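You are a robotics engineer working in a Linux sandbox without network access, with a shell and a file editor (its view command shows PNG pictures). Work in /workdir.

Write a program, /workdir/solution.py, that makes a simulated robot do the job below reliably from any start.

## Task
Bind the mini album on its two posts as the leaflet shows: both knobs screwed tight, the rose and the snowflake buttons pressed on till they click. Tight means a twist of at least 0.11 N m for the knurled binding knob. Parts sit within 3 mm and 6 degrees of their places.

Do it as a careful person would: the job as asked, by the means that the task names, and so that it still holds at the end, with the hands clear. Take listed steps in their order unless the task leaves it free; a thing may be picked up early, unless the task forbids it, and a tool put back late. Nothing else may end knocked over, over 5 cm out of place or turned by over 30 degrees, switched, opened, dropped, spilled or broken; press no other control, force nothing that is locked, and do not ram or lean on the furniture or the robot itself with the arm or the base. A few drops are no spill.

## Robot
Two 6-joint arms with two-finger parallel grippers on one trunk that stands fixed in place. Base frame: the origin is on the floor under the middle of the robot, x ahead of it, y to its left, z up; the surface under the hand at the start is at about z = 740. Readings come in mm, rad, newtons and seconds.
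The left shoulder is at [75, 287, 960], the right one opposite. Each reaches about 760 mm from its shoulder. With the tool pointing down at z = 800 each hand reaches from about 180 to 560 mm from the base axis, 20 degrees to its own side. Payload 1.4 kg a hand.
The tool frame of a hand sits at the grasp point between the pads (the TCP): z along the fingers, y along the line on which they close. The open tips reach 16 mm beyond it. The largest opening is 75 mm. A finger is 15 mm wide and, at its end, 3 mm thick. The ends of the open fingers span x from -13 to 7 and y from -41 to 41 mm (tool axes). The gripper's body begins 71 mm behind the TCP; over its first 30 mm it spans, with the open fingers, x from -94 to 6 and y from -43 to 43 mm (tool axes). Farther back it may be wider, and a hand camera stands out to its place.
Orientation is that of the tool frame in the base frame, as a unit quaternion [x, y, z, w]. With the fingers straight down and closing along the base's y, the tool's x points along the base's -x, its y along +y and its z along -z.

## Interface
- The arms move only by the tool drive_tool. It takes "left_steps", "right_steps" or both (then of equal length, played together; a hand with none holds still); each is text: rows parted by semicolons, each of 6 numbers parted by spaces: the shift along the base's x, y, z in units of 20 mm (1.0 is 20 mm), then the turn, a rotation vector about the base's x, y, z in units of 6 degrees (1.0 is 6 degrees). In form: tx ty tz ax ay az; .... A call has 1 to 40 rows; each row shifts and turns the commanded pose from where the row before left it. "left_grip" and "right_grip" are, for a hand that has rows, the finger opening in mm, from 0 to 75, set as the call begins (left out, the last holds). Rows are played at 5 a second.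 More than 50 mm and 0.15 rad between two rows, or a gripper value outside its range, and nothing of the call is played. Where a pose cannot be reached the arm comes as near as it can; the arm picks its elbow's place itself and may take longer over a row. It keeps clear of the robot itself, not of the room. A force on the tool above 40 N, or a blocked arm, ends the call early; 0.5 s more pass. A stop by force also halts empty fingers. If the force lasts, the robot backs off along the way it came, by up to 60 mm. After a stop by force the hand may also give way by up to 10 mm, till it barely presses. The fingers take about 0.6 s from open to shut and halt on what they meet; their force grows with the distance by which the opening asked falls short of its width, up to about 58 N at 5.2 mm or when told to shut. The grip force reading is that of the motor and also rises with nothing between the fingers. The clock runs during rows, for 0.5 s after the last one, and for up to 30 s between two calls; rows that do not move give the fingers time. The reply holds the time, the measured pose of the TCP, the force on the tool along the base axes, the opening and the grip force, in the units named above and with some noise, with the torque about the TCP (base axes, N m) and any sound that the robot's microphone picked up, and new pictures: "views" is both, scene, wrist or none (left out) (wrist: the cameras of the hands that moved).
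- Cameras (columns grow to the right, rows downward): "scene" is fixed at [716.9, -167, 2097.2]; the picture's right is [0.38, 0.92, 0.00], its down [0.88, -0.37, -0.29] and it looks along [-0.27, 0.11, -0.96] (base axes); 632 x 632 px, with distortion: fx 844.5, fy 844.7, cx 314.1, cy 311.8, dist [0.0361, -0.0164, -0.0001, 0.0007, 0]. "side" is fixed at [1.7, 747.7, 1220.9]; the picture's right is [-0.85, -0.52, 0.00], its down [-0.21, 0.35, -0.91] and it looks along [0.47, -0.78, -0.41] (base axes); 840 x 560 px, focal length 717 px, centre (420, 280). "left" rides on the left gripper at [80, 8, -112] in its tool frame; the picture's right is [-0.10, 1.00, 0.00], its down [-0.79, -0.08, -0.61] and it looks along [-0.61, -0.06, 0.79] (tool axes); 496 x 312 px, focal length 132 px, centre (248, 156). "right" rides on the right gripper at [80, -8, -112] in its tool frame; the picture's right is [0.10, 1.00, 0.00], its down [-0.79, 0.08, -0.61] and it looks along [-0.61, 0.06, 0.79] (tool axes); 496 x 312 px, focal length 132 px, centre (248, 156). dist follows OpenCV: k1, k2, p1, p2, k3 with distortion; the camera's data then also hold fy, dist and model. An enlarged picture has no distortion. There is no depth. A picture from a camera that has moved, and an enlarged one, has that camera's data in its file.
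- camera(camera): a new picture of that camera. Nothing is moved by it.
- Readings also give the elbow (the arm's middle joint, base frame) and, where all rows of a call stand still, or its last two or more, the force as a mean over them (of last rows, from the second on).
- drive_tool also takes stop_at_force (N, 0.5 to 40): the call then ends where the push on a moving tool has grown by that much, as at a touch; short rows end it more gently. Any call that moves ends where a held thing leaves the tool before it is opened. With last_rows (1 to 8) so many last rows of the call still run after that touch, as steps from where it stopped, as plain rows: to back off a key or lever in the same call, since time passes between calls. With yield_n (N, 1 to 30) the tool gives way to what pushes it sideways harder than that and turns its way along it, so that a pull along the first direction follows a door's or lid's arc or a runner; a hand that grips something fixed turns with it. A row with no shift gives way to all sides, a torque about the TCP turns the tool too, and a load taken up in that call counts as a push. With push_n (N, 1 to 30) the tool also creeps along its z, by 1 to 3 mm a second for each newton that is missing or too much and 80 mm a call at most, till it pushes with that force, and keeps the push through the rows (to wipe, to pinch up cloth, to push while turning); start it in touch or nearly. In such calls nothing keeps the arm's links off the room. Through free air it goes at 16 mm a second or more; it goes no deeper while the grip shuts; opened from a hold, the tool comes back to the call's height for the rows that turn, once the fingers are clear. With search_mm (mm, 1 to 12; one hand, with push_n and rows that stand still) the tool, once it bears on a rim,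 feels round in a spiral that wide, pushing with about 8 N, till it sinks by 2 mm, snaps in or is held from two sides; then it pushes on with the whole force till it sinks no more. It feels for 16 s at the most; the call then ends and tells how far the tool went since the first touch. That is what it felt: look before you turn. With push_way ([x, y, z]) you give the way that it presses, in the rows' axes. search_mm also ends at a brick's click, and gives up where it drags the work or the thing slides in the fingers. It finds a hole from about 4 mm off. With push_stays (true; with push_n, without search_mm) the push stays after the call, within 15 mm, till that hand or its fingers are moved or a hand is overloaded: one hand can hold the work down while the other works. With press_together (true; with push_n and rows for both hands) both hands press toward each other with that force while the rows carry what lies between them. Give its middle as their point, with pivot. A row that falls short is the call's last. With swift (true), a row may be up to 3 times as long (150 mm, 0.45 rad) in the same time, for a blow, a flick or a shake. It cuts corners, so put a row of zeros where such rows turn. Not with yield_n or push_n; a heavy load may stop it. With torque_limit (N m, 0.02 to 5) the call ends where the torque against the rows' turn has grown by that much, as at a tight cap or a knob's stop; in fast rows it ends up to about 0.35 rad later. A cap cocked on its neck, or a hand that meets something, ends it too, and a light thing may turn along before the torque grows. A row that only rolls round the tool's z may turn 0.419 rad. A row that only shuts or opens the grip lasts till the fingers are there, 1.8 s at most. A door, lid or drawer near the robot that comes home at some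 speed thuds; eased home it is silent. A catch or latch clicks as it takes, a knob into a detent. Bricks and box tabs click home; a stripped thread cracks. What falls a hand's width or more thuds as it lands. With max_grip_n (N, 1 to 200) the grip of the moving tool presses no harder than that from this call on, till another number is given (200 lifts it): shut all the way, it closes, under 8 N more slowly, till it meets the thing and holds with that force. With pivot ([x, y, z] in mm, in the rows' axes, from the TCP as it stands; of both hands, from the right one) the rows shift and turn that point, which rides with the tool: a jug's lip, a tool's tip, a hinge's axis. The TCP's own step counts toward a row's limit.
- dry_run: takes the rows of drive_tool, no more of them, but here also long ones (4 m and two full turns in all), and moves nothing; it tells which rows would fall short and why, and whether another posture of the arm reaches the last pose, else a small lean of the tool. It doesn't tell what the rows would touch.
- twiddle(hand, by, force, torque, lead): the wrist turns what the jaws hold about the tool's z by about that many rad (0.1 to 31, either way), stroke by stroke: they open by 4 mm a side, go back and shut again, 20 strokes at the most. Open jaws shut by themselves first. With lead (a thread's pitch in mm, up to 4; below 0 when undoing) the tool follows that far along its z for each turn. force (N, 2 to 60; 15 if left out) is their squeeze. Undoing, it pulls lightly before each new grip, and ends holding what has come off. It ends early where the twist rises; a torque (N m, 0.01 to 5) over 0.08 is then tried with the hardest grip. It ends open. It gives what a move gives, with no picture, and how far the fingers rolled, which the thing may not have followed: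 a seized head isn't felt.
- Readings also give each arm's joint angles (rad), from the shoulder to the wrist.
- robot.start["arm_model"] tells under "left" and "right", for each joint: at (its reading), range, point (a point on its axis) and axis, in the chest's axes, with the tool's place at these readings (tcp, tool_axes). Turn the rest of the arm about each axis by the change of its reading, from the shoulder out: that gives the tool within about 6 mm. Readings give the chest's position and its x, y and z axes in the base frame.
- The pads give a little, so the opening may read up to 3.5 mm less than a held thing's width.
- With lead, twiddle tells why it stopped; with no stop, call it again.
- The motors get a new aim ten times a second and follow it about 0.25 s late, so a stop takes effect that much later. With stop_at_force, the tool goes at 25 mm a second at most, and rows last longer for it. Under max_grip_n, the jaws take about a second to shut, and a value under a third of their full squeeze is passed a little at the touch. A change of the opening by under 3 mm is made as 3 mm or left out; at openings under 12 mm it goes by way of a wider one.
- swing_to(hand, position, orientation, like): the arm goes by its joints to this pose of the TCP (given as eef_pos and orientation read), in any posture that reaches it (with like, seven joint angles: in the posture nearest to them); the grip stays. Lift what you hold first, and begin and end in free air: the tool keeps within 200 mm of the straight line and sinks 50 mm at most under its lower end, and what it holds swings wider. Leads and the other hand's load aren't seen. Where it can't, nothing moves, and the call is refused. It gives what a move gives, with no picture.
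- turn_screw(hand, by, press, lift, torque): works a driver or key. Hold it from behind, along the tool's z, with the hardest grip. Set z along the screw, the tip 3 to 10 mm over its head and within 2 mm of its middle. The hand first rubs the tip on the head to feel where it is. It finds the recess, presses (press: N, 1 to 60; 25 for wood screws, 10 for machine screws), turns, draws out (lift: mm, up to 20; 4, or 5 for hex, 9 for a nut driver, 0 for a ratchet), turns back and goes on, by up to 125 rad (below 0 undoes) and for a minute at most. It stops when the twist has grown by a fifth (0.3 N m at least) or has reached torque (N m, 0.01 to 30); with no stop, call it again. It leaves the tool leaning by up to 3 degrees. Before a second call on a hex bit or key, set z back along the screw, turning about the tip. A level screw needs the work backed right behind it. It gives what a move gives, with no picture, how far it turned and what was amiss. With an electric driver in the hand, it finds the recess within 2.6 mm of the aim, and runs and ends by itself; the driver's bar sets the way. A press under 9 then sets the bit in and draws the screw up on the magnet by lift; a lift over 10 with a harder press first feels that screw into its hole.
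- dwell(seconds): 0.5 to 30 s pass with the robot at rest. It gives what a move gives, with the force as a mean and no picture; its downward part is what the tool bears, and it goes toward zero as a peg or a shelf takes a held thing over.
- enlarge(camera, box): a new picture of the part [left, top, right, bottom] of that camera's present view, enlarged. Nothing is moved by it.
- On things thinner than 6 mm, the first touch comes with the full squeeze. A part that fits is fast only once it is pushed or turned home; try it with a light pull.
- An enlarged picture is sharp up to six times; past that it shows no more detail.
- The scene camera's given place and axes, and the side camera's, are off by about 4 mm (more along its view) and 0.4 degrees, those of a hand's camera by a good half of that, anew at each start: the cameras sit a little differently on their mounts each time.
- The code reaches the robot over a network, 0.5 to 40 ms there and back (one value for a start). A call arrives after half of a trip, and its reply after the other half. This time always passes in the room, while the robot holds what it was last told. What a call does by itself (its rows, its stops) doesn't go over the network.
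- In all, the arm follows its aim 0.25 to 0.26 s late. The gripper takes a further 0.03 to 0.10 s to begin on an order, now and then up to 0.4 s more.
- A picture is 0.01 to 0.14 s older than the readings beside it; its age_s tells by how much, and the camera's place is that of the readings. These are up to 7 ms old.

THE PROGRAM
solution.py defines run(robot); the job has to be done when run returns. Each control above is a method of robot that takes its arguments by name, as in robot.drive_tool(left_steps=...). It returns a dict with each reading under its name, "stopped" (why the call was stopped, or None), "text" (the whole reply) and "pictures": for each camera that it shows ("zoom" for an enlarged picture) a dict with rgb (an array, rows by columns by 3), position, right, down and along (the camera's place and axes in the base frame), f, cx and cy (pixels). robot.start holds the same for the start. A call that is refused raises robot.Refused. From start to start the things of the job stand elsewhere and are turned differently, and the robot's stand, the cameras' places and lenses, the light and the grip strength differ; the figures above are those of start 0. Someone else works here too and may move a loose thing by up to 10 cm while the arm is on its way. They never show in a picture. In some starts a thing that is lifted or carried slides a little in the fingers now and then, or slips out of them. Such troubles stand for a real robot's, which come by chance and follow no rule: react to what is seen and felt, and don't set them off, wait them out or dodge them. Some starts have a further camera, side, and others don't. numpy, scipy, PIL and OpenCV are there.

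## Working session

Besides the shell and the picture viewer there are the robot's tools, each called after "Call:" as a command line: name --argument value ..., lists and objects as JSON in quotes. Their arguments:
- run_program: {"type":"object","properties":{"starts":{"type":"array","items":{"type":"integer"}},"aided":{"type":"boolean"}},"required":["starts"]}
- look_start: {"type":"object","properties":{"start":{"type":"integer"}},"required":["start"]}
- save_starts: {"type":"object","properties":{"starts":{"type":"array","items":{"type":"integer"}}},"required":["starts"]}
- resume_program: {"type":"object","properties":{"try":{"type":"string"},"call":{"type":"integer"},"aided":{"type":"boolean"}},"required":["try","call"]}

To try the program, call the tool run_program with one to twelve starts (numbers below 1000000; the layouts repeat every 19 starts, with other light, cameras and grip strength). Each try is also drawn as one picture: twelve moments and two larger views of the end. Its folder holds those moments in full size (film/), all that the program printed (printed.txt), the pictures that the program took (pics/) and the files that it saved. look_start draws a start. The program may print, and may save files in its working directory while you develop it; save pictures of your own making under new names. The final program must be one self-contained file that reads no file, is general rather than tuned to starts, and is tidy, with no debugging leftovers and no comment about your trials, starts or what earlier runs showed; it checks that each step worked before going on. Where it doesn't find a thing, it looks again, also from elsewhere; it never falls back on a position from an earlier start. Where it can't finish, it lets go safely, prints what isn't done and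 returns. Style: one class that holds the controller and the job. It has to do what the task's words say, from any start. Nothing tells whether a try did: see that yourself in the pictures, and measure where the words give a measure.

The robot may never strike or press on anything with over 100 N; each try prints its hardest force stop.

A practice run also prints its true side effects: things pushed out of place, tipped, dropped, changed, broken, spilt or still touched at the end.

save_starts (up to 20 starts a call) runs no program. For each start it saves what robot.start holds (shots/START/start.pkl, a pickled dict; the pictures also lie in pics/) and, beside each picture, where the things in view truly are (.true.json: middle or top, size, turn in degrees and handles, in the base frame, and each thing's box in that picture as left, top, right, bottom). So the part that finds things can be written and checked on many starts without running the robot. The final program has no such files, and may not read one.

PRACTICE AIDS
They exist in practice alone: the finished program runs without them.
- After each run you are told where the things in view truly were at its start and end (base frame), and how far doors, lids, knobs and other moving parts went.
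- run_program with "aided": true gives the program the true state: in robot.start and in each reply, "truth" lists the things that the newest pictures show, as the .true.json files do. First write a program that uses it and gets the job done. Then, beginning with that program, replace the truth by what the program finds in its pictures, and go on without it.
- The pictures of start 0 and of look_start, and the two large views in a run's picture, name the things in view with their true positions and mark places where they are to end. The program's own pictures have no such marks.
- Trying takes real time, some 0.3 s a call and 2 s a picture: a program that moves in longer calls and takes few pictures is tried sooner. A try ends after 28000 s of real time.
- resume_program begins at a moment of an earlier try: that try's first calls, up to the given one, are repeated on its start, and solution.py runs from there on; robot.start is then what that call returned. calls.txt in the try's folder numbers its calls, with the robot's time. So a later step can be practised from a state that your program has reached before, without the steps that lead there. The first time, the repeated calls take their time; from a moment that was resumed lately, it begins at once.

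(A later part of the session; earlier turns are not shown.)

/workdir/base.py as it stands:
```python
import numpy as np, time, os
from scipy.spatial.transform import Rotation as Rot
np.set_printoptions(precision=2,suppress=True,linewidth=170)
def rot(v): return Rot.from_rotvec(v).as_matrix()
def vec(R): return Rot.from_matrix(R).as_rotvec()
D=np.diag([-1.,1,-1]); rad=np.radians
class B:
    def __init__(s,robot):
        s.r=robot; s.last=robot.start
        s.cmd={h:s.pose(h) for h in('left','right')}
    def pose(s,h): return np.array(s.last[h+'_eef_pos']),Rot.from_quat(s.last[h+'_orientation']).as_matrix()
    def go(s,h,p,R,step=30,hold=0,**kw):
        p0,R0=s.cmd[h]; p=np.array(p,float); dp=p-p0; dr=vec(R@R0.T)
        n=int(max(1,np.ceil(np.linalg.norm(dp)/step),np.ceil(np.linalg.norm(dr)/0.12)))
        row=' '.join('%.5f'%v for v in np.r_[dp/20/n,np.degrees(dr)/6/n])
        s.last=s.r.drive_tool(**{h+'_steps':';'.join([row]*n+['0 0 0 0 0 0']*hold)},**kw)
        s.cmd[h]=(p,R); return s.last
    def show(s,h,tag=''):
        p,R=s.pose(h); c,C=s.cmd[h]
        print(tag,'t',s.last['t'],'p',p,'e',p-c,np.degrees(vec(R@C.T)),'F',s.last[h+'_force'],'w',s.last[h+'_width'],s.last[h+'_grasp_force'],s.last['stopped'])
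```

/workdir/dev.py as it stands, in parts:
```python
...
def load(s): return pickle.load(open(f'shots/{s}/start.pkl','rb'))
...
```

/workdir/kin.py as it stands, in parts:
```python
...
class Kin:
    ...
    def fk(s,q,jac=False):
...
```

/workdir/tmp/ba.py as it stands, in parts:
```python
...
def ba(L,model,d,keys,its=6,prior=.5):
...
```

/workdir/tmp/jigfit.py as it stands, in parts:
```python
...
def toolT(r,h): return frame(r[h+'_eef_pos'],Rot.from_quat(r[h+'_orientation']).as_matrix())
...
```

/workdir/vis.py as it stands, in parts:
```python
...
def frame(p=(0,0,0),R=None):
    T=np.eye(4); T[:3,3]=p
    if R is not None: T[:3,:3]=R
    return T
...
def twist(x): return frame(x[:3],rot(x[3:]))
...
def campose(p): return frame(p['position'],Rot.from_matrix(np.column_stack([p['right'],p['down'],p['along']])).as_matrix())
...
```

View /workdir/tmp/a.png

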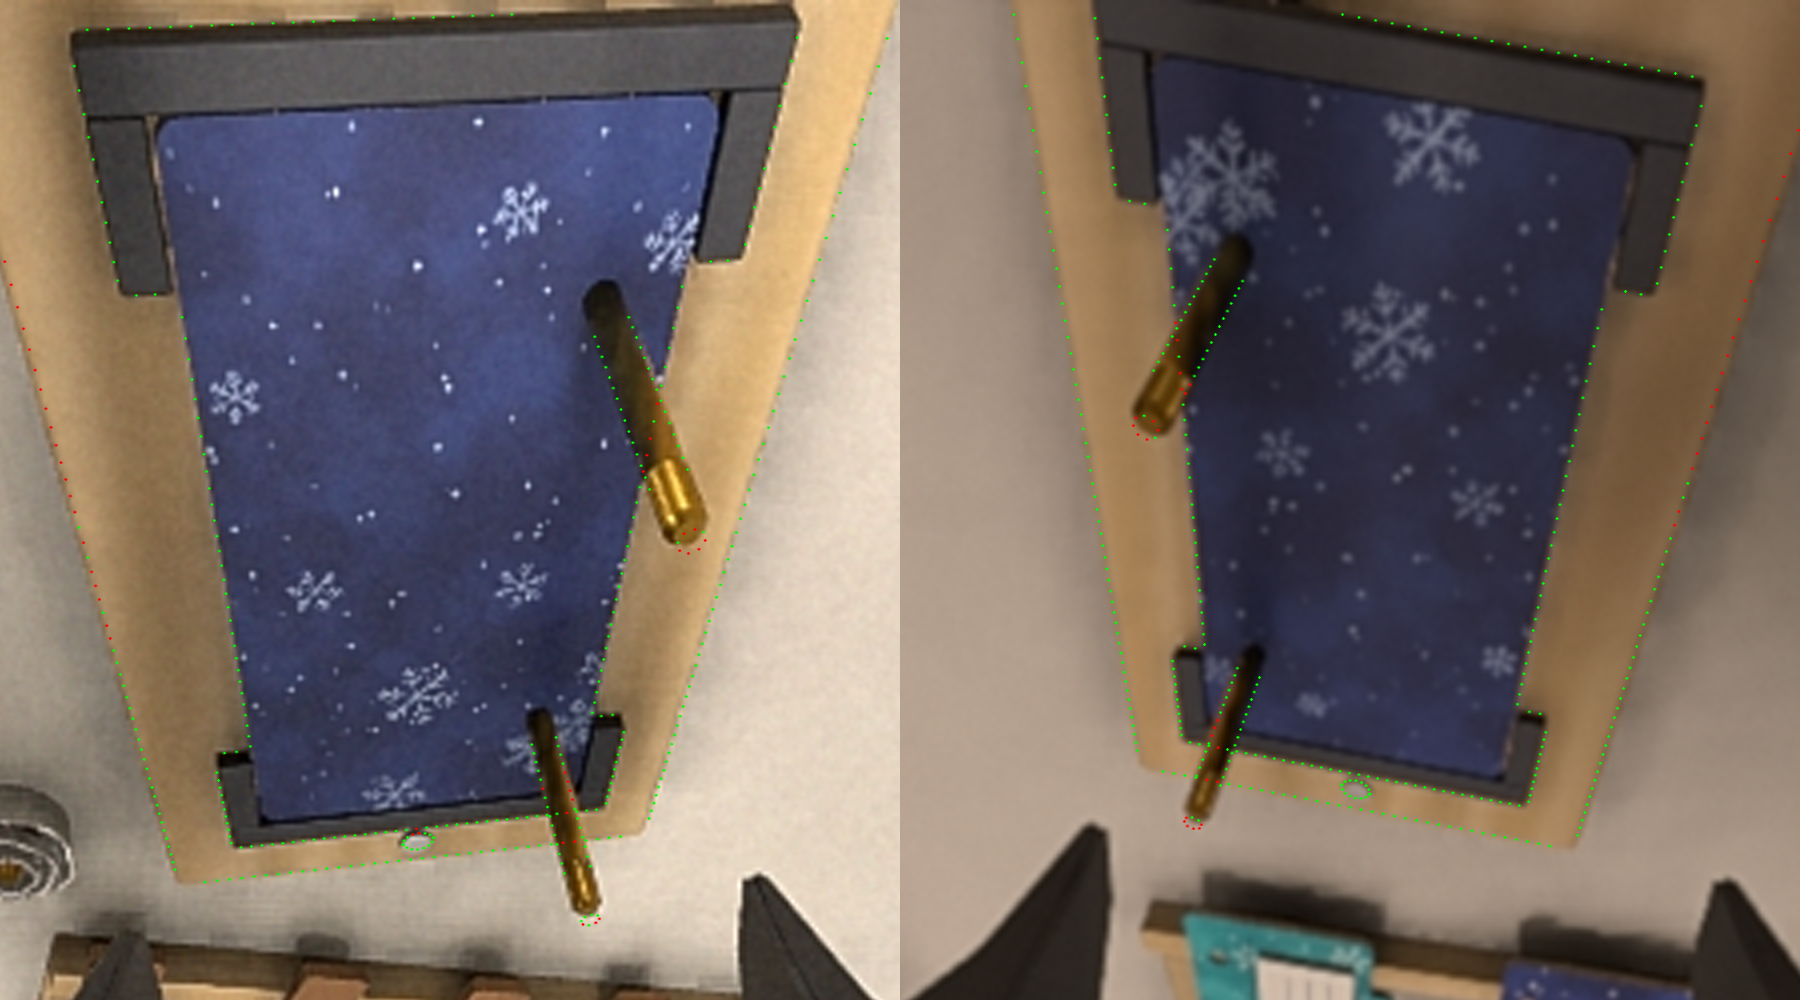

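```bash
cd /workdir; cat > tmp/hid.py <<'EOF'
import sys; sys.path.insert(0,'.'); sys.path.insert(0,'tmp')
from jigfit import *
np.set_printoptions(precision=1,suppress=True,linewidth=190)
L=pickle.load(open('tmp/L4b.pkl','rb')); st=load(0)
K={h:Kin(st['arm_model'][h],np.array([0,0,960.])) for h in('left','right')}
W=frame((490,-50,752))
for h in K:
    X=np.array([inv(toolT(l['r'],h))@campose(l['pic']) for l in L if l['h']==h]); Ttc=frame(X[:,:3,3].mean(0),Rot.from_matrix(X[:,:3,:3]).mean().as_matrix())
    print(h,Ttc[:3,3],X[:,:3,3].std(0)*1000,Rot.from_matrix(X[:,:3,:3]).as_rotvec().std(0)*1000)
    for l in L:
        if l['h']!=h: continue
        q=np.array(l['r'][h+'_joint angles'])[[0,1,3,4,5,6]]
        rd=campose(l['pic'])@inv(Ttc); qr,_=K[h].ik(rd[:3,3],rd[:3,:3],q); qc,_=K[h].ik(*l['cmd'],q)
        tr=W@inv(l['fit']['T'])@inv(Ttc); qt,_=K[h].ik(tr[:3,3],tr[:3,:3],q)
        print(l['tag'][:3],np.round(qr*1000),'lag',(qc-qr)*1000,'hid',(qt-qr)*1000,tr[:3,3]-rd[:3,3])
EOF
python3 tmp/hid.py
```

```text
left [  78.9    8.2 -112.2] [203.5 184.3 193.9] [1.1 0.9 0.7]
pos [ 787.  914.  787. 1419. 1561. -790.] lag [ 4.6 22.  -6.2  5.2  9.9 10. ] hid [  20.3 -114.4  218.4 -182.5   40.2  146.3] [-7.3 -3.  -3.9]
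pos [ 691.  879. 1085. 1081. 1443. -868.] lag [ -2.6 -11.9   2.4  -5.4  -6.5  -6.9] hid [  17.8  -88.3  167.8 -159.9   43.3  138.7] [-6.4 -1.4 -1.8]
pos [ 677.  931. 1003.  921. 1362. -878.] lag [ -4.7  13.3  -4.4  -9.8 -10.   -4.1] hid [  18.3  -98.9  190.3 -172.3   47.7  134.3] [-7.6 -0.9  0.8]
pos [ 661. 1046.  860.  909. 1290. -882.] lag [ -5.2   1.6  17.1 -33.1  -9.9  -1.8] hid [  16.9 -114.3  226.  -190.4   47.6  132.7] [-8.2 -0.   0.9]
pos [ 755.  766. 1436.  608. 1548. -853.] lag [  5.8 -15.2 -20.1  -1.    7.8  11.2] hid [  14.9  -61.9  125.2 -139.9   44.4  133. ] [-6.   0.2  0.6]
pos [ 927.  728. 1417.  808. 1724. -917.] lag [  7.4 -10.2 -17.5  10.6   8.4   1.6] hid [  21.6  -55.9  119.5 -136.3   43.   142.4] [-7.8 -1.1 -2.9]
pos [ 741. 1056.  651. 1524. 1742. -566.] lag [-1.3  7.2 13.8 -8.9 -4.3 12.1] hid [  21.5 -144.1  283.7 -215.1   38.9  144.6] [-9.1 -3.5 -6.2]
pos [  538.   867.  1149.  1022.  1428. -1022.] lag [  0.   16.2 -11.3   8.2  -7.   -4.4] hid [  11.4  -94.3  168.4 -158.1   41.9  133.7] [-5.6  1.5  1.2]
pos [ 724.  754. 1217.  855. 1262. -416.] lag [  3.5 -17.7   8.5 -10.9  -7.5   7.1] hid [  17.   -78.6  145.7 -149.4   50.   137.5] [-5.1 -2.8 -0.1]
bas [ 676.  932. 1027.  897. 1348. -876.] lag [ -3.7  16.1 -14.8  -3.4   4.6  -6. ] hid [  18.5  -97.6  189.3 -173.7   46.3  134.9] [-7.8 -1.1  0.6]
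tri [ 685.  925. 1031.  909. 1365. -867.] lag [  7.2 -17.1   0.5   4.8   7.8   5.1] hid [  13.5  -93.3  182.8 -171.2   45.9  134.6] [-5.6  0.4  0. ]
tri [ 703.  906. 1047.  933. 1383. -851.] lag [  8.9 -18.    5.1   0.7   9.7   8.6] hid [  14.1  -91.8  180.1 -169.    45.3  135.5] [-5.9  0.2 -0.6]
tri [ 697.  910. 1025.  932. 1379. -861.] lag [ -4.6  -1.7   6.6 -18.1  -6.7  -1.5] hid [  19.8  -97.4  190.4 -175.6   48.8  135. ] [-7.7 -1.4 -0.3]
tri [ 687.  912. 1017.  916. 1373. -866.] lag [ -4.8   5.7   4.4 -12.3 -10.9  -6.2] hid [  19.8  -98.2  190.  -174.1   48.6  135.3] [-7.9 -1.4  0.5]
tri [ 679.  919. 1010.  903. 1367. -876.] lag [ -7.1   8.6   2.2  -9.2 -15.   -6.7] hid [  18.6  -97.1  186.4 -170.    48.4  134.5] [-7.5 -1.1  1.1]
tri [ 654.  942.  985.  893. 1337. -902.] lag [ -1.9   6.1   7.1 -19.5  -4.5  -0.5] hid [  18.1 -102.3  196.5 -175.3   49.1  133.1] [-7.8 -0.4  1.4]
tri [ 649.  946.  992.  873. 1328. -911.] lag [ 3.2  1.8 -0.1  1.1  4.4  8.9] hid [  13.8  -95.4  183.2 -166.    47.   131.5] [-6.   0.6  1.7]
tri [ 660.  946.  995.  889. 1339. -900.] lag [  7.1 -13.3  12.1  -0.6   8.1  12.8] hid [  12.7  -97.5  187.6 -169.8   46.8  132.7] [-5.8  1.2  1.4]
tri [ 671.  941. 1011.  892. 1349. -889.] lag [  6.5 -17.7   5.7   7.4   8.9  11.2] hid [  13.7  -93.9  183.7 -169.9   47.2  134.2] [-5.7  0.6  0.5]
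tri [ 688.  924. 1029.  910. 1364. -874.] lag [  4.  -16.4   2.2   3.5   8.9  11.6] hid [  13.5  -92.6  183.2 -170.9   45.9  134.3] [-5.7  0.6 -0.4]
right [  80.2   -7.4 -113.2] [346.8 207.3 217.8] [0.8 0.9 0.9]
pos [ 786.  921.  792. 1417. 1559. -785.] lag [  5.3  14.8 -11.    7.   11.4   5.1] hid [ 26.1 -24.3  57.9 -90.9  11.3  34.5] [-0.8 15.1 -4.4]
pos [  511.   657.  1474.   947.  1428. -1052.] lag [ -5.9 -22.4  15.2 -13.6  -9.6  -7.8] hid [ 30.2 -26.7  53.  -91.5  14.7  33.8] [ 0.9 13.1 -1.7]
pos [  505.   699.  1419.   782.  1313. -1049.] lag [ -7.7   9.   -0.5 -12.3  -7.   -6.8] hid [ 31.4 -25.6  50.  -88.2  23.2  32.2] [ 0.3 13.5  1. ]
pos [  493.   786.  1343.   731.  1233. -1049.] lag [ -6.6  13.6 -11.6  -8.7  -5.7  -5. ] hid [ 29.9 -27.3  52.6 -89.   24.4  29.1] [ 0.1 13.   1.8]
pos [  575.   551.  1774.   474.  1484. -1017.] lag [  4.1 -18.5   9.5  -8.    6.6   4.9] hid [ 27.3 -13.9  31.5 -76.   20.3  31. ] [ 1.2 12.1  2. ]
pos [  770.   449.  1851.   613.  1686. -1067.] lag [ 4.5 -7.  -3.6 10.5 11.8 -6. ] hid [ 29.3  -4.9  22.2 -72.7  14.5  35.8] [-0.1 14.  -0.8]
pos [ 569.  687. 1332. 1183. 1746. -735.] lag [ -0.5  22.4 -26.1  14.9   6.2   8.1] hid [ 32.7 -19.1  38.5 -73.    8.3  38. ] [-0.2 15.1 -3.5]
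pos [ 699.   86. 2338.  177. 1570. -935.] lag [  4.5 -10.3   9.7 -11.   -2.9  -9.9] hid [ 38.2  -7.4  18.8 -69.1  29.4  39. ] [ 0.1 12.9  4.1]
pos [  343.   702.  1449.   925.  1415. -1219.] lag [-4.2 11.1 -9.1  5.9 -8.6 -8.5] hid [ 27.4 -38.5  64.7 -90.6  16.6  31.3] [ 1.1 10.6  1. ]
pos [ 542.  521. 1583.  776. 1211. -601.] lag [  3.6  -8.6   0.9  -3.8 -11.4   6.4] hid [ 27.4 -22.3  43.2 -89.7  19.7  33.8] [ 1.8 12.3 -0.3]
bas [  502.   702.  1443.   756.  1299. -1043.] lag [ -4.8  12.7 -14.7  -3.3   7.5 -13.2] hid [ 30.8 -25.2  48.6 -86.8  21.3  31.9] [ 0.2 13.4  1.2]
tri [  510.   691.  1448.   758.  1315. -1043.] lag [  7.8 -16.2   0.1  15.1  10.8   6.7] hid [ 25.7 -23.4  44.8 -83.8  20.6  31.6] [ 1.6 11.6  1.3]
tri [  533.   668.  1470.   778.  1340. -1021.] lag [  4.6 -14.1  -1.5  15.    5.9   4.5] hid [ 26.  -23.   46.4 -87.3  19.4  32.5] [ 1.6 11.9  0.5]
tri [  523.   669.  1468.   772.  1332. -1032.] lag [ -5.9   5.4 -19.8   1.3  -5.6  -4.4] hid [ 31.5 -23.1  46.3 -86.9  22.   33.5] [ 0.4 13.7  0.7]
tri [  512.   673.  1446.   769.  1326. -1043.] lag [-4.3 11.5 -7.8 -5.7 -9.7 -3.3] hid [ 31.7 -24.   46.4 -84.9  23.6  32.9] [ 0.2 13.5  1.2]
tri [  501.   683.  1441.   757.  1315. -1051.] lag [ -3.9  11.5 -12.5  -4.4  -8.4  -5.4] hid [ 31.4 -24.2  44.6 -83.3  23.9  32.3] [ 0.6 13.5  1.9]
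tri [  481.   705.  1415.   746.  1293. -1072.] lag [ -3.5   9.6  -7.3 -12.7  -6.6  -4.3] hid [ 30.2 -26.1  48.5 -84.5  24.2  30.1] [ 0.5 12.8  2. ]
tri [  477.   708.  1415.   723.  1288. -1074.] lag [ 0.4  6.4 -7.1 10.4 -1.9 -2.3] hid [ 26.9 -24.6  44.8 -82.2  23.8  29.9] [ 1.5 11.8  2.6]
tri [  486.   706.  1427.   731.  1293. -1070.] lag [ 5.8 -6.6 -4.3 17.5  8.2  8.9] hid [ 25.  -21.8  41.9 -80.8  22.1  29.3] [ 2.1 11.2  1.8]
tri [  497.   704.  1430.   748.  1302. -1062.] lag [  5.5 -14.7   2.9   9.5   9.1  11.4] hid [ 25.5 -22.5  44.7 -84.6  22.1  31. ] [ 2.  11.4  1.2]
tri [  513.   686.  1450.   757.  1322. -1040.] lag [  4.4 -11.6  -2.3  15.6   4.6   4.2] hid [ 25.6 -22.6  45.9 -86.4  20.6  31.5] [ 1.8 11.6  0.8]
```

```bash
cd /workdir; cat > tmp/hid2.py <<'EOF'
import sys; sys.path.insert(0,'.'); sys.path.insert(0,'tmp')
from jigfit import *
from scipy.optimize import least_squares
np.set_printoptions(precision=2,suppress=True,linewidth=190)
L=pickle.load(open('tmp/L4b.pkl','rb')); st=load(0); A=pickle.load(open('runs/004_start0/log.pkl','rb'))
K={h:Kin(st['arm_model'][h],np.array([0,0,960.])) for h in('left','right')}
W=frame((490,-50,752))
for h in K:
    k=K[h]
    X=np.array([inv(toolT(l['r'],h))@campose(l['pic']) for l in L if l['h']==h]); Ttc=frame(X[:,:3,3].mean(0),Rot.from_matrix(X[:,:3,:3]).mean().as_matrix())
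    S=[]; play=np.zeros(6); qp=None; F={l['r']['t']:l for l in L}
    for l in A:
        if l['h']!=h: continue
        q=np.array(l['r'][h+'_joint angles'])[[0,1,3,4,5,6]]
        rd=campose(l['pic'])@inv(Ttc) if l['pic'] and l['tag']!='finger' else toolT(l['r'],h); qr,_=k.ik(rd[:3,3],rd[:3,:3],q); qc,_=k.ik(*l['cmd'],q)
        if qp is not None: play=np.clip(play+(qr-qp)/.0027,-1,1)
        else: play=np.sign(qc-qr)
        qp=qr
        if l['r']['t'] in F:
            p,R,J,P=k.fk(qr,True); m=p+R@np.array([-44,0,-140]); g=np.cross(J[3:].T,m-P)[:,2]/400
            S.append((qr,play.copy(),g,W@inv(F[l['r']['t']]['fit']['T'])@inv(Ttc),(qc-qr)/.01,l['tag']))
    for name,use in dict(joints=[0,1],jointsTool=[0,1,2],tool=[0,2],toolplay=[0,2,4],jtp=[0,1,2,4],jtpg=[0,1,2,3,4],jtlg=[0,1,2,3,5],jpg=[0,1,3,4],tpg=[0,2,3,4]).items():
        sig=np.array([[5,5,5,.005,.005,.005],[.05]*6,[5,5,5,.07,.07,.07],[.02]*6,[.003]*6,[.003]*6]); 
        for i in range(6):
            if i not in use: sig[i]*=1e-4
        if 2 not in use: sig[2]=[2,2,2,.004,.004,.004]
        def err(z):
            x=z.reshape(6,6)*sig; E=[]
            for q,pl,g,tr,lag,_ in S:
                T=frame(*k.fk(q+x[1]+x[3]*g+x[4]*pl+x[5]*lag))@twist(x[2]); T=frame(T[:3,3]+x[0,:3],rot(x[0,3:])@T[:3,:3])
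                E.append(np.r_[tr[:3,3]-T[:3,3],np.degrees(vec(tr[:3,:3]@T[:3,:3].T))])
            return np.array(E)
        r=least_squares(lambda z:np.r_[(err(z)/[.25,.25,.25,.07,.07,.07]).ravel(),z],np.zeros(36))
        print(h,name,'%.0f'%r.cost,np.sqrt((err(r.x)**2).mean(0)))
        if name in('jtpg',): print(r.x.reshape(6,6)*sig*np.array([[1,1,1,1e3,1e3,1e3],[1e3]*6,[1,1,1,1e3,1e3,1e3],[1e3]*6,[1e3]*6,[1e3]*6]))
EOF
python3 tmp/hid2.py
```

```text
left joints 483 [1.06 0.83 0.86 0.11 0.08 0.11]
left jointsTool 480 [1.06 0.83 0.86 0.11 0.08 0.11]
left tool 1210 [1.36 1.15 1.23 0.37 0.15 0.13]
left toolplay 1020 [1.06 1.22 1.22 0.33 0.13 0.07]
left jtp 205 [0.4  0.47 0.78 0.09 0.06 0.06]
left jtpg 192 [0.37 0.46 0.76 0.07 0.07 0.05]
[[-18.71   8.01  -0.3   13.55  -7.3    1.26]
 [ -5.04   5.94 -26.13 -79.18  21.99  54.84]
 [  0.08  -5.09   1.66  -3.24   0.06 -63.61]
 [  0.     1.75 -31.22 -14.39 -17.56  -0.04]
 [ -2.6   -1.51  -1.32  -0.56  -1.27  -0.2 ]
 [ -0.    -0.     0.    -0.     0.    -0.  ]]
left jtlg 200 [0.49 0.44 0.74 0.07 0.07 0.05]
left jpg 194 [0.37 0.46 0.76 0.07 0.07 0.05]
left tpg 527 [0.34 1.05 0.99 0.21 0.07 0.04]
right joints 420 [0.79 0.92 0.73 0.13 0.09 0.11]
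right jointsTool 418 [0.79 0.92 0.73 0.13 0.09 0.11]
right tool 1208 [1.03 1.25 1.06 0.42 0.22 0.12]
right toolplay 1026 [0.86 1.21 1.03 0.39 0.2  0.05]
right jtp 150 [0.26 0.26 0.66 0.13 0.06 0.06]
right jtpg 134 [0.24 0.3  0.63 0.09 0.06 0.05]
[[ -9.76   5.37  -3.97  -9.43   3.57   1.68]
 [ -0.65 -24.71  -1.04 -64.34   7.8   10.63]
 [ -0.85   2.73   1.64  -5.15   0.69  -2.68]
 [ -0.   -11.41 -10.89 -13.72 -52.56  -0.01]
 [ -2.7   -1.38  -1.    -0.07  -1.09  -0.38]
 [  0.     0.     0.    -0.    -0.     0.  ]]
right jtlg 175 [0.36 0.44 0.66 0.1  0.07 0.05]
right jpg 135 [0.25 0.3  0.62 0.09 0.06 0.05]
right tpg 474 [0.55 0.86 0.83 0.24 0.1  0.04]
```

```bash
cd /workdir
cat > solution.py <<'EOF'
import sys; sys.path.insert(0,'/workdir')
from base import *
from kin import Kin
import pickle
def run(robot):
    b=B(robot); st=robot.start; log=[]
    K={h:Kin(st['arm_model'][h],np.array([0,0,960.])) for h in('left','right')}
    for h in K: b.cmd[h]=(K[h].p0,K[h].R0)
    q0=np.array([.55,.85,1.15,.95,1.38,-.95])
    Q={'left':q0+[-.45,0,0,0,0,0],'right':q0+[-.45,-.15,.3,-.1,0,0]}
    for h in K: Q[h][1]-=.15; b.go(h,*K[h].fk(Q[h]),hold=2)
    def play(tag,dqs):
        a={}
        for h in K:
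            rows=[]
            for dq in dqs:
                p,R=K[h].fk(Q[h]+dq); p0,R0=b.cmd[h]
                rows.append(' '.join('%.6f'%v for v in np.r_[(p-p0)/20,np.degrees(vec(R@R0.T))/6])); b.cmd[h]=(p,R)
            a[h+'_steps']=';'.join(rows)
        b.last=robot.drive_tool(**a)
        log.append(dict(tag=tag,dq=dqs[-1],Q=Q,r={k:v for k,v in b.last.items() if k not in('pictures','text')}))
    for j in range(6):
        e=np.eye(6)[j]; A=[.012,.024,.024,.024,.016,.016][j]
        for a in np.r_[-A,np.linspace(0,A*1.5,19),np.linspace(A,-A*.5,13),0]: play(f'j{j}',[e*a])
    rng=np.random.default_rng(1); d=np.array([.006,.016,.012,.012,.008,.008])
    for name,amp,n,rep in(('d8',3,8,1),('d16',3,16,1),('s16',2,8,2),('d24',2.5,24,1)):
        for t in range(6):
            c=rng.normal(0,.02,6)
            play(name,[c]+[c+d*amp*(1-i/n)*(-1)**i for i in range(n) for _ in range(rep)]+[c])
    pickle.dump(log,open('log.pkl','wb'))
EOF
```

```text
(no output)
```

Call:
run_program --starts '[1]'

```text
start 1: the program crashed; ended at 157 s after 207 calls; force stops 0; side effects: none; picture: runs/005_start1/film.png
truly, at the start (base frame, mm): purple album page middle [504.0, 192.0, 755.0], turned -94.0 degrees; spacer strip middle [465.0, -275.0, 754.0], turned -89.0 degrees; teal album page middle [619.0, 47.0, 755.0], turned -93.0 degrees; spacer strip middle [511.0, -275.0, 754.0], turned -92.0 degrees; white album page middle [447.0, 47.0, 755.0], turned -89.0 degrees; spacer strip middle [557.0, -275.0, 754.0], turned -90.0 degrees; red album page middle [590.0, 183.0, 755.0], turned -97.0 degrees; spacer strip middle [603.0, -275.0, 754.0], turned -88.0 degrees; green album page middle [419.0, 201.0, 755.0], turned -93.0 degrees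; spacer strip middle [649.0, -275.0, 754.0], turned -91.0 degrees; album front cover middle [536.0, 47.0, 756.0], turned -92.0 degrees; knurled binding knob middle [645.0, -123.0, 747.0], turned 35.0 degrees; knurled binding knob middle [374.0, -291.0, 747.0], turned -24.0 degrees; paper rose middle [354.0, 64.0, 747.0], turned 139.0 degrees; snowflake button middle [455.0, -363.0, 744.0], turned 87.0 degrees; snowflake button middle [417.0, -240.0, 744.0], turned -58.0 degrees
truly, at the end (base frame, mm): purple album page middle [504.0, 192.0, 755.0], turned -94.0 degrees; spacer strip middle [465.0, -275.0, 754.0], turned -89.0 degrees; teal album page middle [619.0, 47.0, 755.0], turned -93.0 degrees; spacer strip middle [511.0, -275.0, 754.0], turned -92.0 degrees; white album page middle [447.0, 47.0, 755.0], turned -89.0 degrees; spacer strip middle [557.0, -275.0, 754.0], turned -90.0 degrees; red album page middle [590.0, 183.0, 755.0], turned -97.0 degrees; spacer strip middle [603.0, -275.0, 754.0], turned -88.0 degrees; green album page middle [419.0, 201.0, 755.0], turned -93.0 degrees; spacer strip middle [649.0, -275.0, 754.0], turned -91.0 degrees; album front cover middle [536.0, 47.0, 756.0], turned -92.0 degrees; knurled binding knob middle [645.0, -123.0, 747.0], turned 35.0 degrees; knurled binding knob middle [374.0, -291.0, 747.0], turned -24.0 degrees; paper rose middle [354.0, 64.0, 747.0], turned 139.0 degrees; snowflake button middle [455.0, -363.0, 744.0], turned 87.0 degrees; snowflake button middle [417.0, -240.0, 744.0], turned -58.0 degrees
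Traceback (most recent call last):
  File "solution.py", line 29, in run
    play(name,[c]+[c+d*amp*(1-i/n)*(-1)**i for i in range(n) for _ in range(rep)]+[c])
    ~~~~^^^^^^^^^^^^^^^^^^^^^^^^^^^^^^^^^^^^^^^^^^^^^^^^^^^^^^^^^^^^^^^^^^^^^^^^^^^^^^
  File "solution.py", line 20, in play
    b.last=robot.drive_tool(**a)
           ~~~~~~~~~~~~~~~~^^^^^
Refused: row 3 steps farther than a row can; nothing moved
```

```bash
cd /workdir; cat > tmp/j.py <<'EOF'
import sys; sys.path.insert(0,'.')
from dev import *; from kin import *
np.set_printoptions(precision=1,suppress=True,linewidth=230)
L=pickle.load(open(glob.glob('runs/005*/log.pkl')[0],'rb')); st=load(1)
K={h:Kin(st['arm_model'][h],np.array([0,0,960.])) for h in('left','right')}
def est(l,h):
    q=np.array(l['r'][h+'_joint angles'])[[0,1,3,4,5,6]]; p,R,J,_=K[h].fk(q,True)
    e=np.r_[np.array(l['r'][h+'_eef_pos'])-p,Rot.from_matrix(Rot.from_quat(l['r'][h+'_orientation']).as_matrix()@R.T).as_rotvec()]
    w=np.array([1/.1]*3+[1/.0007]*3)**2
    return q+np.linalg.solve((J.T*w)@J+np.eye(6)/.0007**2,(J.T*w)@e),q
for j in range(6):
    S=[l for l in L if l['tag']==f'j{j}']
    print('cmd',np.array([l['dq'][j] for l in S])*1000)
    for h in K:
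        X=np.array([est(l,h)[0]-l['Q'][h] for l in S])*1000
        print(h[0],j,X[:,j],'others',np.ptp(X,axis=0))
for n in('d8','d16','s16','d24'):
    for h in K:
        X=np.array([l['Q'][h]+l['dq']-est(l,h)[0] for l in L if l['tag']==n])*1000
        E=np.array([np.array(l['r'][h+'_eef_pos'])-K[h].fk(l['Q'][h]+l['dq'])[0] for l in L if l['tag']==n])
        print(n,h,X.mean(0),X.std(0),E.mean(0),E.std(0))
print(np.std([est(l,'left')[0]-est(l,'left')[1] for l in L],0)*1000)
EOF
python3 tmp/j.py
```

```text
Traceback (most recent call last):
  File "/workdir/tmp/j.py", line 4, in <module>
    L=pickle.load(open(glob.glob('runs/005*/log.pkl')[0],'rb')); st=load(1)
                       ~~~~~~~~~~~~~~~~~~~~~~~~~~~~~~^^^
IndexError: list index out of range
```

```bash
cd /workdir; python3 - <<'EOF'
s=open('solution.py').read()
s=s.replace("if k not in('pictures','text')}))\n","if k not in('pictures','text')})); pickle.dump(log,open('log.pkl','wb'))\n")
s=s.replace("np.r_[-A,np.linspace(0,A*1.5,19),np.linspace(A,-A*.5,13),0]","np.r_[-A,np.linspace(A*.25,A*1.25,13),0]")
s=s.replace("d=np.array([.006,.016,.012,.012,.008,.008])","d=np.array([.006,.016,.012,-.012,.008,.008])")
s=s.replace("(('d8',3,8,1),('d16',3,16,1),('s16',2,8,2),('d24',2.5,24,1))","(('d8',2,8,1),('d16',2,16,1),('s16',2,8,2))").replace("range(6):\n            c=","range(5):\n            c=")
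s=s.replace("drive_tool(**a)","drive_tool(**a,**({'swift':True} if len(dqs)>1 else {}))")
open('solution.py','w').write(s)
EOF
sed -i "s/runs\/005\*/runs\/006*/; s/,'d24'//" tmp/j.py
```

```text
(no output)
```

Call:
run_program --starts '[1,2]'

```text
start 1: the program ran to its end; ended at 129 s after 107 calls; force stops 0; side effects: none; picture: runs/006_start1/film.png
truly, at the start (base frame, mm): purple album page middle [504.0, 192.0, 755.0], turned -94.0 degrees; spacer strip middle [465.0, -275.0, 754.0], turned -89.0 degrees; teal album page middle [619.0, 47.0, 755.0], turned -93.0 degrees; spacer strip middle [511.0, -275.0, 754.0], turned -92.0 degrees; white album page middle [447.0, 47.0, 755.0], turned -89.0 degrees; spacer strip middle [557.0, -275.0, 754.0], turned -90.0 degrees; red album page middle [590.0, 183.0, 755.0], turned -97.0 degrees; spacer strip middle [603.0, -275.0, 754.0], turned -88.0 degrees; green album page middle [419.0, 201.0, 755.0], turned -93.0 degrees; spacer strip middle [649.0, -275.0, 754.0], turned -91.0 degrees; album front cover middle [536.0, 47.0, 756.0], turned -92.0 degrees; knurled binding knob middle [645.0, -123.0, 747.0], turned 35.0 degrees; knurled binding knob middle [374.0, -291.0, 747.0], turned -24.0 degrees; paper rose middle [354.0, 64.0, 747.0], turned 139.0 degrees; snowflake button middle [455.0, -363.0, 744.0], turned 87.0 degrees; snowflake button middle [417.0, -240.0, 744.0], turned -58.0 degrees
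truly, at the end (base frame, mm): purple album page middle [504.0, 192.0, 755.0], turned -94.0 degrees; spacer strip middle [465.0, -275.0, 754.0], turned -89.0 degrees; teal album page middle [619.0, 47.0, 755.0], turned -93.0 degrees; spacer strip middle [511.0, -275.0, 754.0], turned -92.0 degrees; white album page middle [447.0, 47.0, 755.0], turned -89.0 degrees; spacer strip middle [557.0, -275.0, 754.0], turned -90.0 degrees; red album page middle [590.0, 183.0, 755.0], turned -97.0 degrees; spacer strip middle [603.0, -275.0, 754.0], turned -88.0 degrees; green album page middle [419.0, 201.0, 755.0], turned -93.0 degrees; spacer strip middle [649.0, -275.0, 754.0], turned -91.0 degrees; album front cover middle [536.0, 47.0, 756.0], turned -92.0 degrees; knurled binding knob middle [645.0, -123.0, 747.0], turned 35.0 degrees; knurled binding knob middle [374.0, -291.0, 747.0], turned -24.0 degrees; paper rose middle [354.0, 64.0, 747.0], turned 139.0 degrees; snowflake button middle [455.0, -363.0, 744.0], turned 87.0 degrees; snowflake button middle [417.0, -240.0, 744.0], turned -58.0 degrees

start 2: the program ran to its end; ended at 128 s after 107 calls; force stops 0; side effects: none; picture: runs/006_start2/film.png
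truly, at the start (base frame, mm): purple album page middle [491.0, 361.0, 755.0], turned -87.0 degrees; spacer strip middle [375.0, -120.0, 754.0], turned -85.0 degrees; teal album page middle [480.0, 225.0, 755.0], turned -86.0 degrees; spacer strip middle [421.0, -117.0, 754.0], turned -88.0 degrees; white album page middle [310.0, 203.0, 755.0], turned -82.0 degrees; spacer strip middle [467.0, -114.0, 754.0], turned -86.0 degrees; red album page middle [577.0, 363.0, 755.0], turned -90.0 degrees; spacer strip middle [513.0, -111.0, 754.0], turned -84.0 degrees; green album page middle [405.0, 359.0, 755.0], turned -86.0 degrees; spacer strip middle [559.0, -108.0, 754.0], turned -87.0 degrees; album front cover middle [398.0, 214.0, 756.0], turned -85.0 degrees; knurled binding knob middle [337.0, 78.0, 747.0], turned 76.0 degrees; knurled binding knob middle [371.0, -261.0, 747.0], turned 156.0 degrees; paper rose middle [316.0, -210.0, 747.0], turned 98.0 degrees; snowflake button middle [452.0, -245.0, 744.0], turned 10.0 degrees; snowflake button middle [631.0, -195.0, 744.0], turned -98.0 degrees
truly, at the end (base frame, mm): purple album page middle [491.0, 361.0, 755.0], turned -87.0 degrees; spacer strip middle [375.0, -120.0, 754.0], turned -85.0 degrees; teal album page middle [480.0, 225.0, 755.0], turned -86.0 degrees; spacer strip middle [421.0, -117.0, 754.0], turned -88.0 degrees; white album page middle [310.0, 203.0, 755.0], turned -82.0 degrees; spacer strip middle [467.0, -114.0, 754.0], turned -86.0 degrees; red album page middle [577.0, 363.0, 755.0], turned -90.0 degrees; spacer strip middle [513.0, -111.0, 754.0], turned -84.0 degrees; green album page middle [405.0, 359.0, 755.0], turned -86.0 degrees; spacer strip middle [559.0, -108.0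, 754.0], turned -87.0 degrees; album front cover middle [398.0, 214.0, 756.0], turned -85.0 degrees; knurled binding knob middle [337.0, 78.0, 747.0], turned 76.0 degrees; knurled binding knob middle [371.0, -261.0, 747.0], turned 156.0 degrees; paper rose middle [316.0, -210.0, 747.0], turned 98.0 degrees; snowflake button middle [452.0, -245.0, 744.0], turned 10.0 degrees; snowflake button middle [631.0, -195.0, 744.0], turned -98.0 degrees
```

```bash
cd /workdir; ls -la --time-style=full-iso runs/00[67]*/{log.pkl,solution.py}; python3 tmp/j.py
```

```text
-rw-r--r-- 1 agent agent 124429 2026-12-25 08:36:58.381793047 +0000 runs/006_start1/log.pkl
-rw-r--r-- 1 agent agent   1502 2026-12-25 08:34:52.718506802 +0000 runs/006_start1/solution.py
-rw-r--r-- 1 agent agent 124429 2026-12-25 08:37:01.203057884 +0000 runs/006_start2/log.pkl
-rw-r--r-- 1 agent agent   1502 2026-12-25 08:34:54.948111098 +0000 runs/006_start2/solution.py
cmd [-12.   3.   4.   5.   6.   7.   8.   9.  10.  11.  12.  13.  14.  15.   0.]
l 0 [-8.6 -2.7 -2.5 -1.7 -0.   1.1  1.6  1.6  3.   5.2  5.8  6.1  8.4  8.5  3.1] others [17.1 20.  39.2 11.   7.5  2.8]
r 0 [-8.6 -0.8  1.5  1.6  1.6  3.5  5.3  5.1  8.   8.   8.   9.6  9.6 10.   5.2] others [18.6  2.   2.7  2.6  1.4  2. ]
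cmd [-24.   6.   8.  10.  12.  14.  16.  18.  20.  22.  24.  26.  28.  30.   0.]
l 1 [-7.2 -6.6 -5.4 -5.4 -5.3 -0.   0.2  0.2  2.5 11.3 16.  16.1 16.1 16.5 15.3] others [ 2.2 23.8  5.9  7.4  1.2  1.3]
r 1 [-12.1 -10.1 -10.9  -8.5  -1.9  -2.6  -0.1   1.1   5.9   6.6   7.9  15.   15.7  15.6  11.9] others [ 3.4 27.8  4.5  5.7  3.9  1.6]
cmd [-24.   6.   8.  10.  12.  14.  16.  18.  20.  22.  24.  26.  28.  30.   0.]
l 2 [-12.    7.8   8.4  12.3  12.8  13.1  19.5  19.6  19.6  26.3  26.3  31.9  31.9  32.   10.7] others [ 2.4  5.3 44.   7.7  2.3  1. ]
r 2 [-9.9  5.9  9.5 10.7 10.9 11.2 18.  21.1 20.5 21.1 20.6 24.6 24.6 33.6 18.3] others [ 2.7  5.4 43.4  3.8  1.6  1.4]
cmd [-24.   6.   8.  10.  12.  14.  16.  18.  20.  22.  24.  26.  28.  30.   0.]
l 3 [-20.6 -15.3  -3.6  -4.7  -5.4   4.5   4.7   4.7   4.   13.5  13.6  13.7  13.7  13.2   5.9] others [ 1.2  2.   2.6 34.3  1.1  1.2]
r 3 [-24.5 -10.6 -10.6 -10.3 -10.3   3.3   2.7   2.8   3.    2.6   2.6  15.   14.2  14.2   2.6] others [ 1.2  1.5  8.5 39.5  1.   0.7]
cmd [-16.    4.    5.3   6.7   8.    9.3  10.7  12.   13.3  14.7  16.   17.3  18.7  20.    0. ]
l 4 [-6.  -3.5 -2.2 -2.2 -2.2  5.3  5.5  5.5  5.6  5.2 13.1 13.3 12.6 13.   3.7] others [ 4.4  1.4  3.6 14.4 19.3  2.1]
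r 4 [-11.7  -1.6  -2.6  -2.5  -2.5   0.8   0.8   0.8   0.8   0.8   2.3   2.2   9.4   9.4   5.8] others [ 2.2  2.   2.4 10.9 21.1  1.4]
cmd [-16.    4.    5.3   6.7   8.    9.3  10.7  12.   13.3  14.7  16.   17.3  18.7  20.    0. ]
l 5 [-6.   1.7  0.9  0.8  5.2  4.2  5.9  5.6  9.2  8.7  8.6  8.7  9.2  9.2  2.7] others [ 3.5  4.7  9.9  5.8  2.4 15.2]
r 5 [-11.4  -1.   -0.4  -0.4  -0.4  -0.4   2.4   2.3   2.3   4.2   7.8   8.2   8.2   8.2   1.5] others [ 2.9  1.6  1.1  0.7  4.4 19.6]
d8 left [ -1.    1.7 -11.9   7.7  -1.1  -1.6] [1.4 3.3 5.6 4.8 1.6 2. ] [-1.1 -0.2 -2.5] [0.8 0.6 2.2]
d8 right [ -0.2   5.1 -18.9  13.3   0.7   0.8] [1.4 2.2 3.9 2.5 1.5 2.4] [-1.9  0.  -2.7] [1.3 0.3 1.4]
d16 left [  0.1   1.8 -11.6   9.   -1.7  -2.3] [1.4 2.9 3.6 3.1 1.2 1.3] [-0.7  0.3 -2.3] [0.3 0.5 1.3]
d16 right [ -0.1   4.6 -22.4  16.6   1.    1.4] [1.2 2.2 6.4 3.6 1.2 2. ] [-2.1 -0.1 -3.8] [1.1 0.4 1.5]
s16 left [ -0.2   2.5 -10.8   6.3  -2.4   1.6] [1.5 3.3 5.5 2.  1.2 2. ] [-1.   0.5 -1.8] [0.9 0.8 0.7]
s16 right [ -2.3   5.3 -18.2  10.1   0.9  -1.4] [1.4 1.8 2.4 3.3 1.6 1.9] [-2.6  0.9 -2.6] [0.2 0.6 0.8]
[0.5 0.5 0.5 0.5 0.4 0.4]
```

```bash
cd /workdir
python3 - <<'EOF'
s=open('solution.py').read()
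s=s[:s.index("    for j in range(6):\n        e=")]
s=s.replace(",**({'swift':True} if len(dqs)>1 else {})","")
s+='''    rng=np.random.default_rng(1)
    d=np.array([.006,.016,.012,.012,.008,.008])
    for grp,m in (('45',np.array([0,0,0,1,1,1.])),('31',np.array([1,0,1,0,0,0.])),('all',np.array([1,1,-1,1,1,1.]))):
        play('x',[d*2*(-1)**i*(1-i/8)*np.array([1,.7,1,-1,1,1])*.7 for i in range(9)])
        B_=(2*d+.014)*m
        for name,prof in(('step',[1,1,0]),('ramp',[1,1,.66,.33,0]),('ease',[1,1,.6,.3,.12,.04,0])):
            for t in range(7):
                c=rng.normal(0,.004,6)*np.abs(m)
                play(grp+name,[c-B_*a for a in prof])
'''
open('solution.py','w').write(s)
s=open('tmp/j.py').read()
s=s[:s.index("for j in range(6)")].replace("L=pickle.load(open(glob.glob('runs/006*/log.pkl')[0],'rb')); st=load(1)","S=int(sys.argv[1]);L=pickle.load(open(f'runs/007_start{S}/log.pkl','rb')); st=load(S)")
s+='''
for n in [g+k for g in('45','31','all') for k in('step','ramp','ease')]:
    for h in K:
        X=np.array([l['Q'][h]+l['dq']-est(l,h)[0] for l in L if l['tag']==n])*1000
        E=np.array([np.array(l['r'][h+'_eef_pos'])-K[h].fk(l['Q'][h]+l['dq'])[0] for l in L if l['tag']==n])
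        print(n,h[0],X.mean(0),X[1:].std(0),E[1:].std(0))
'''
open('tmp/j2.py','w').write(s)
EOF
```

```text
(no output)
```

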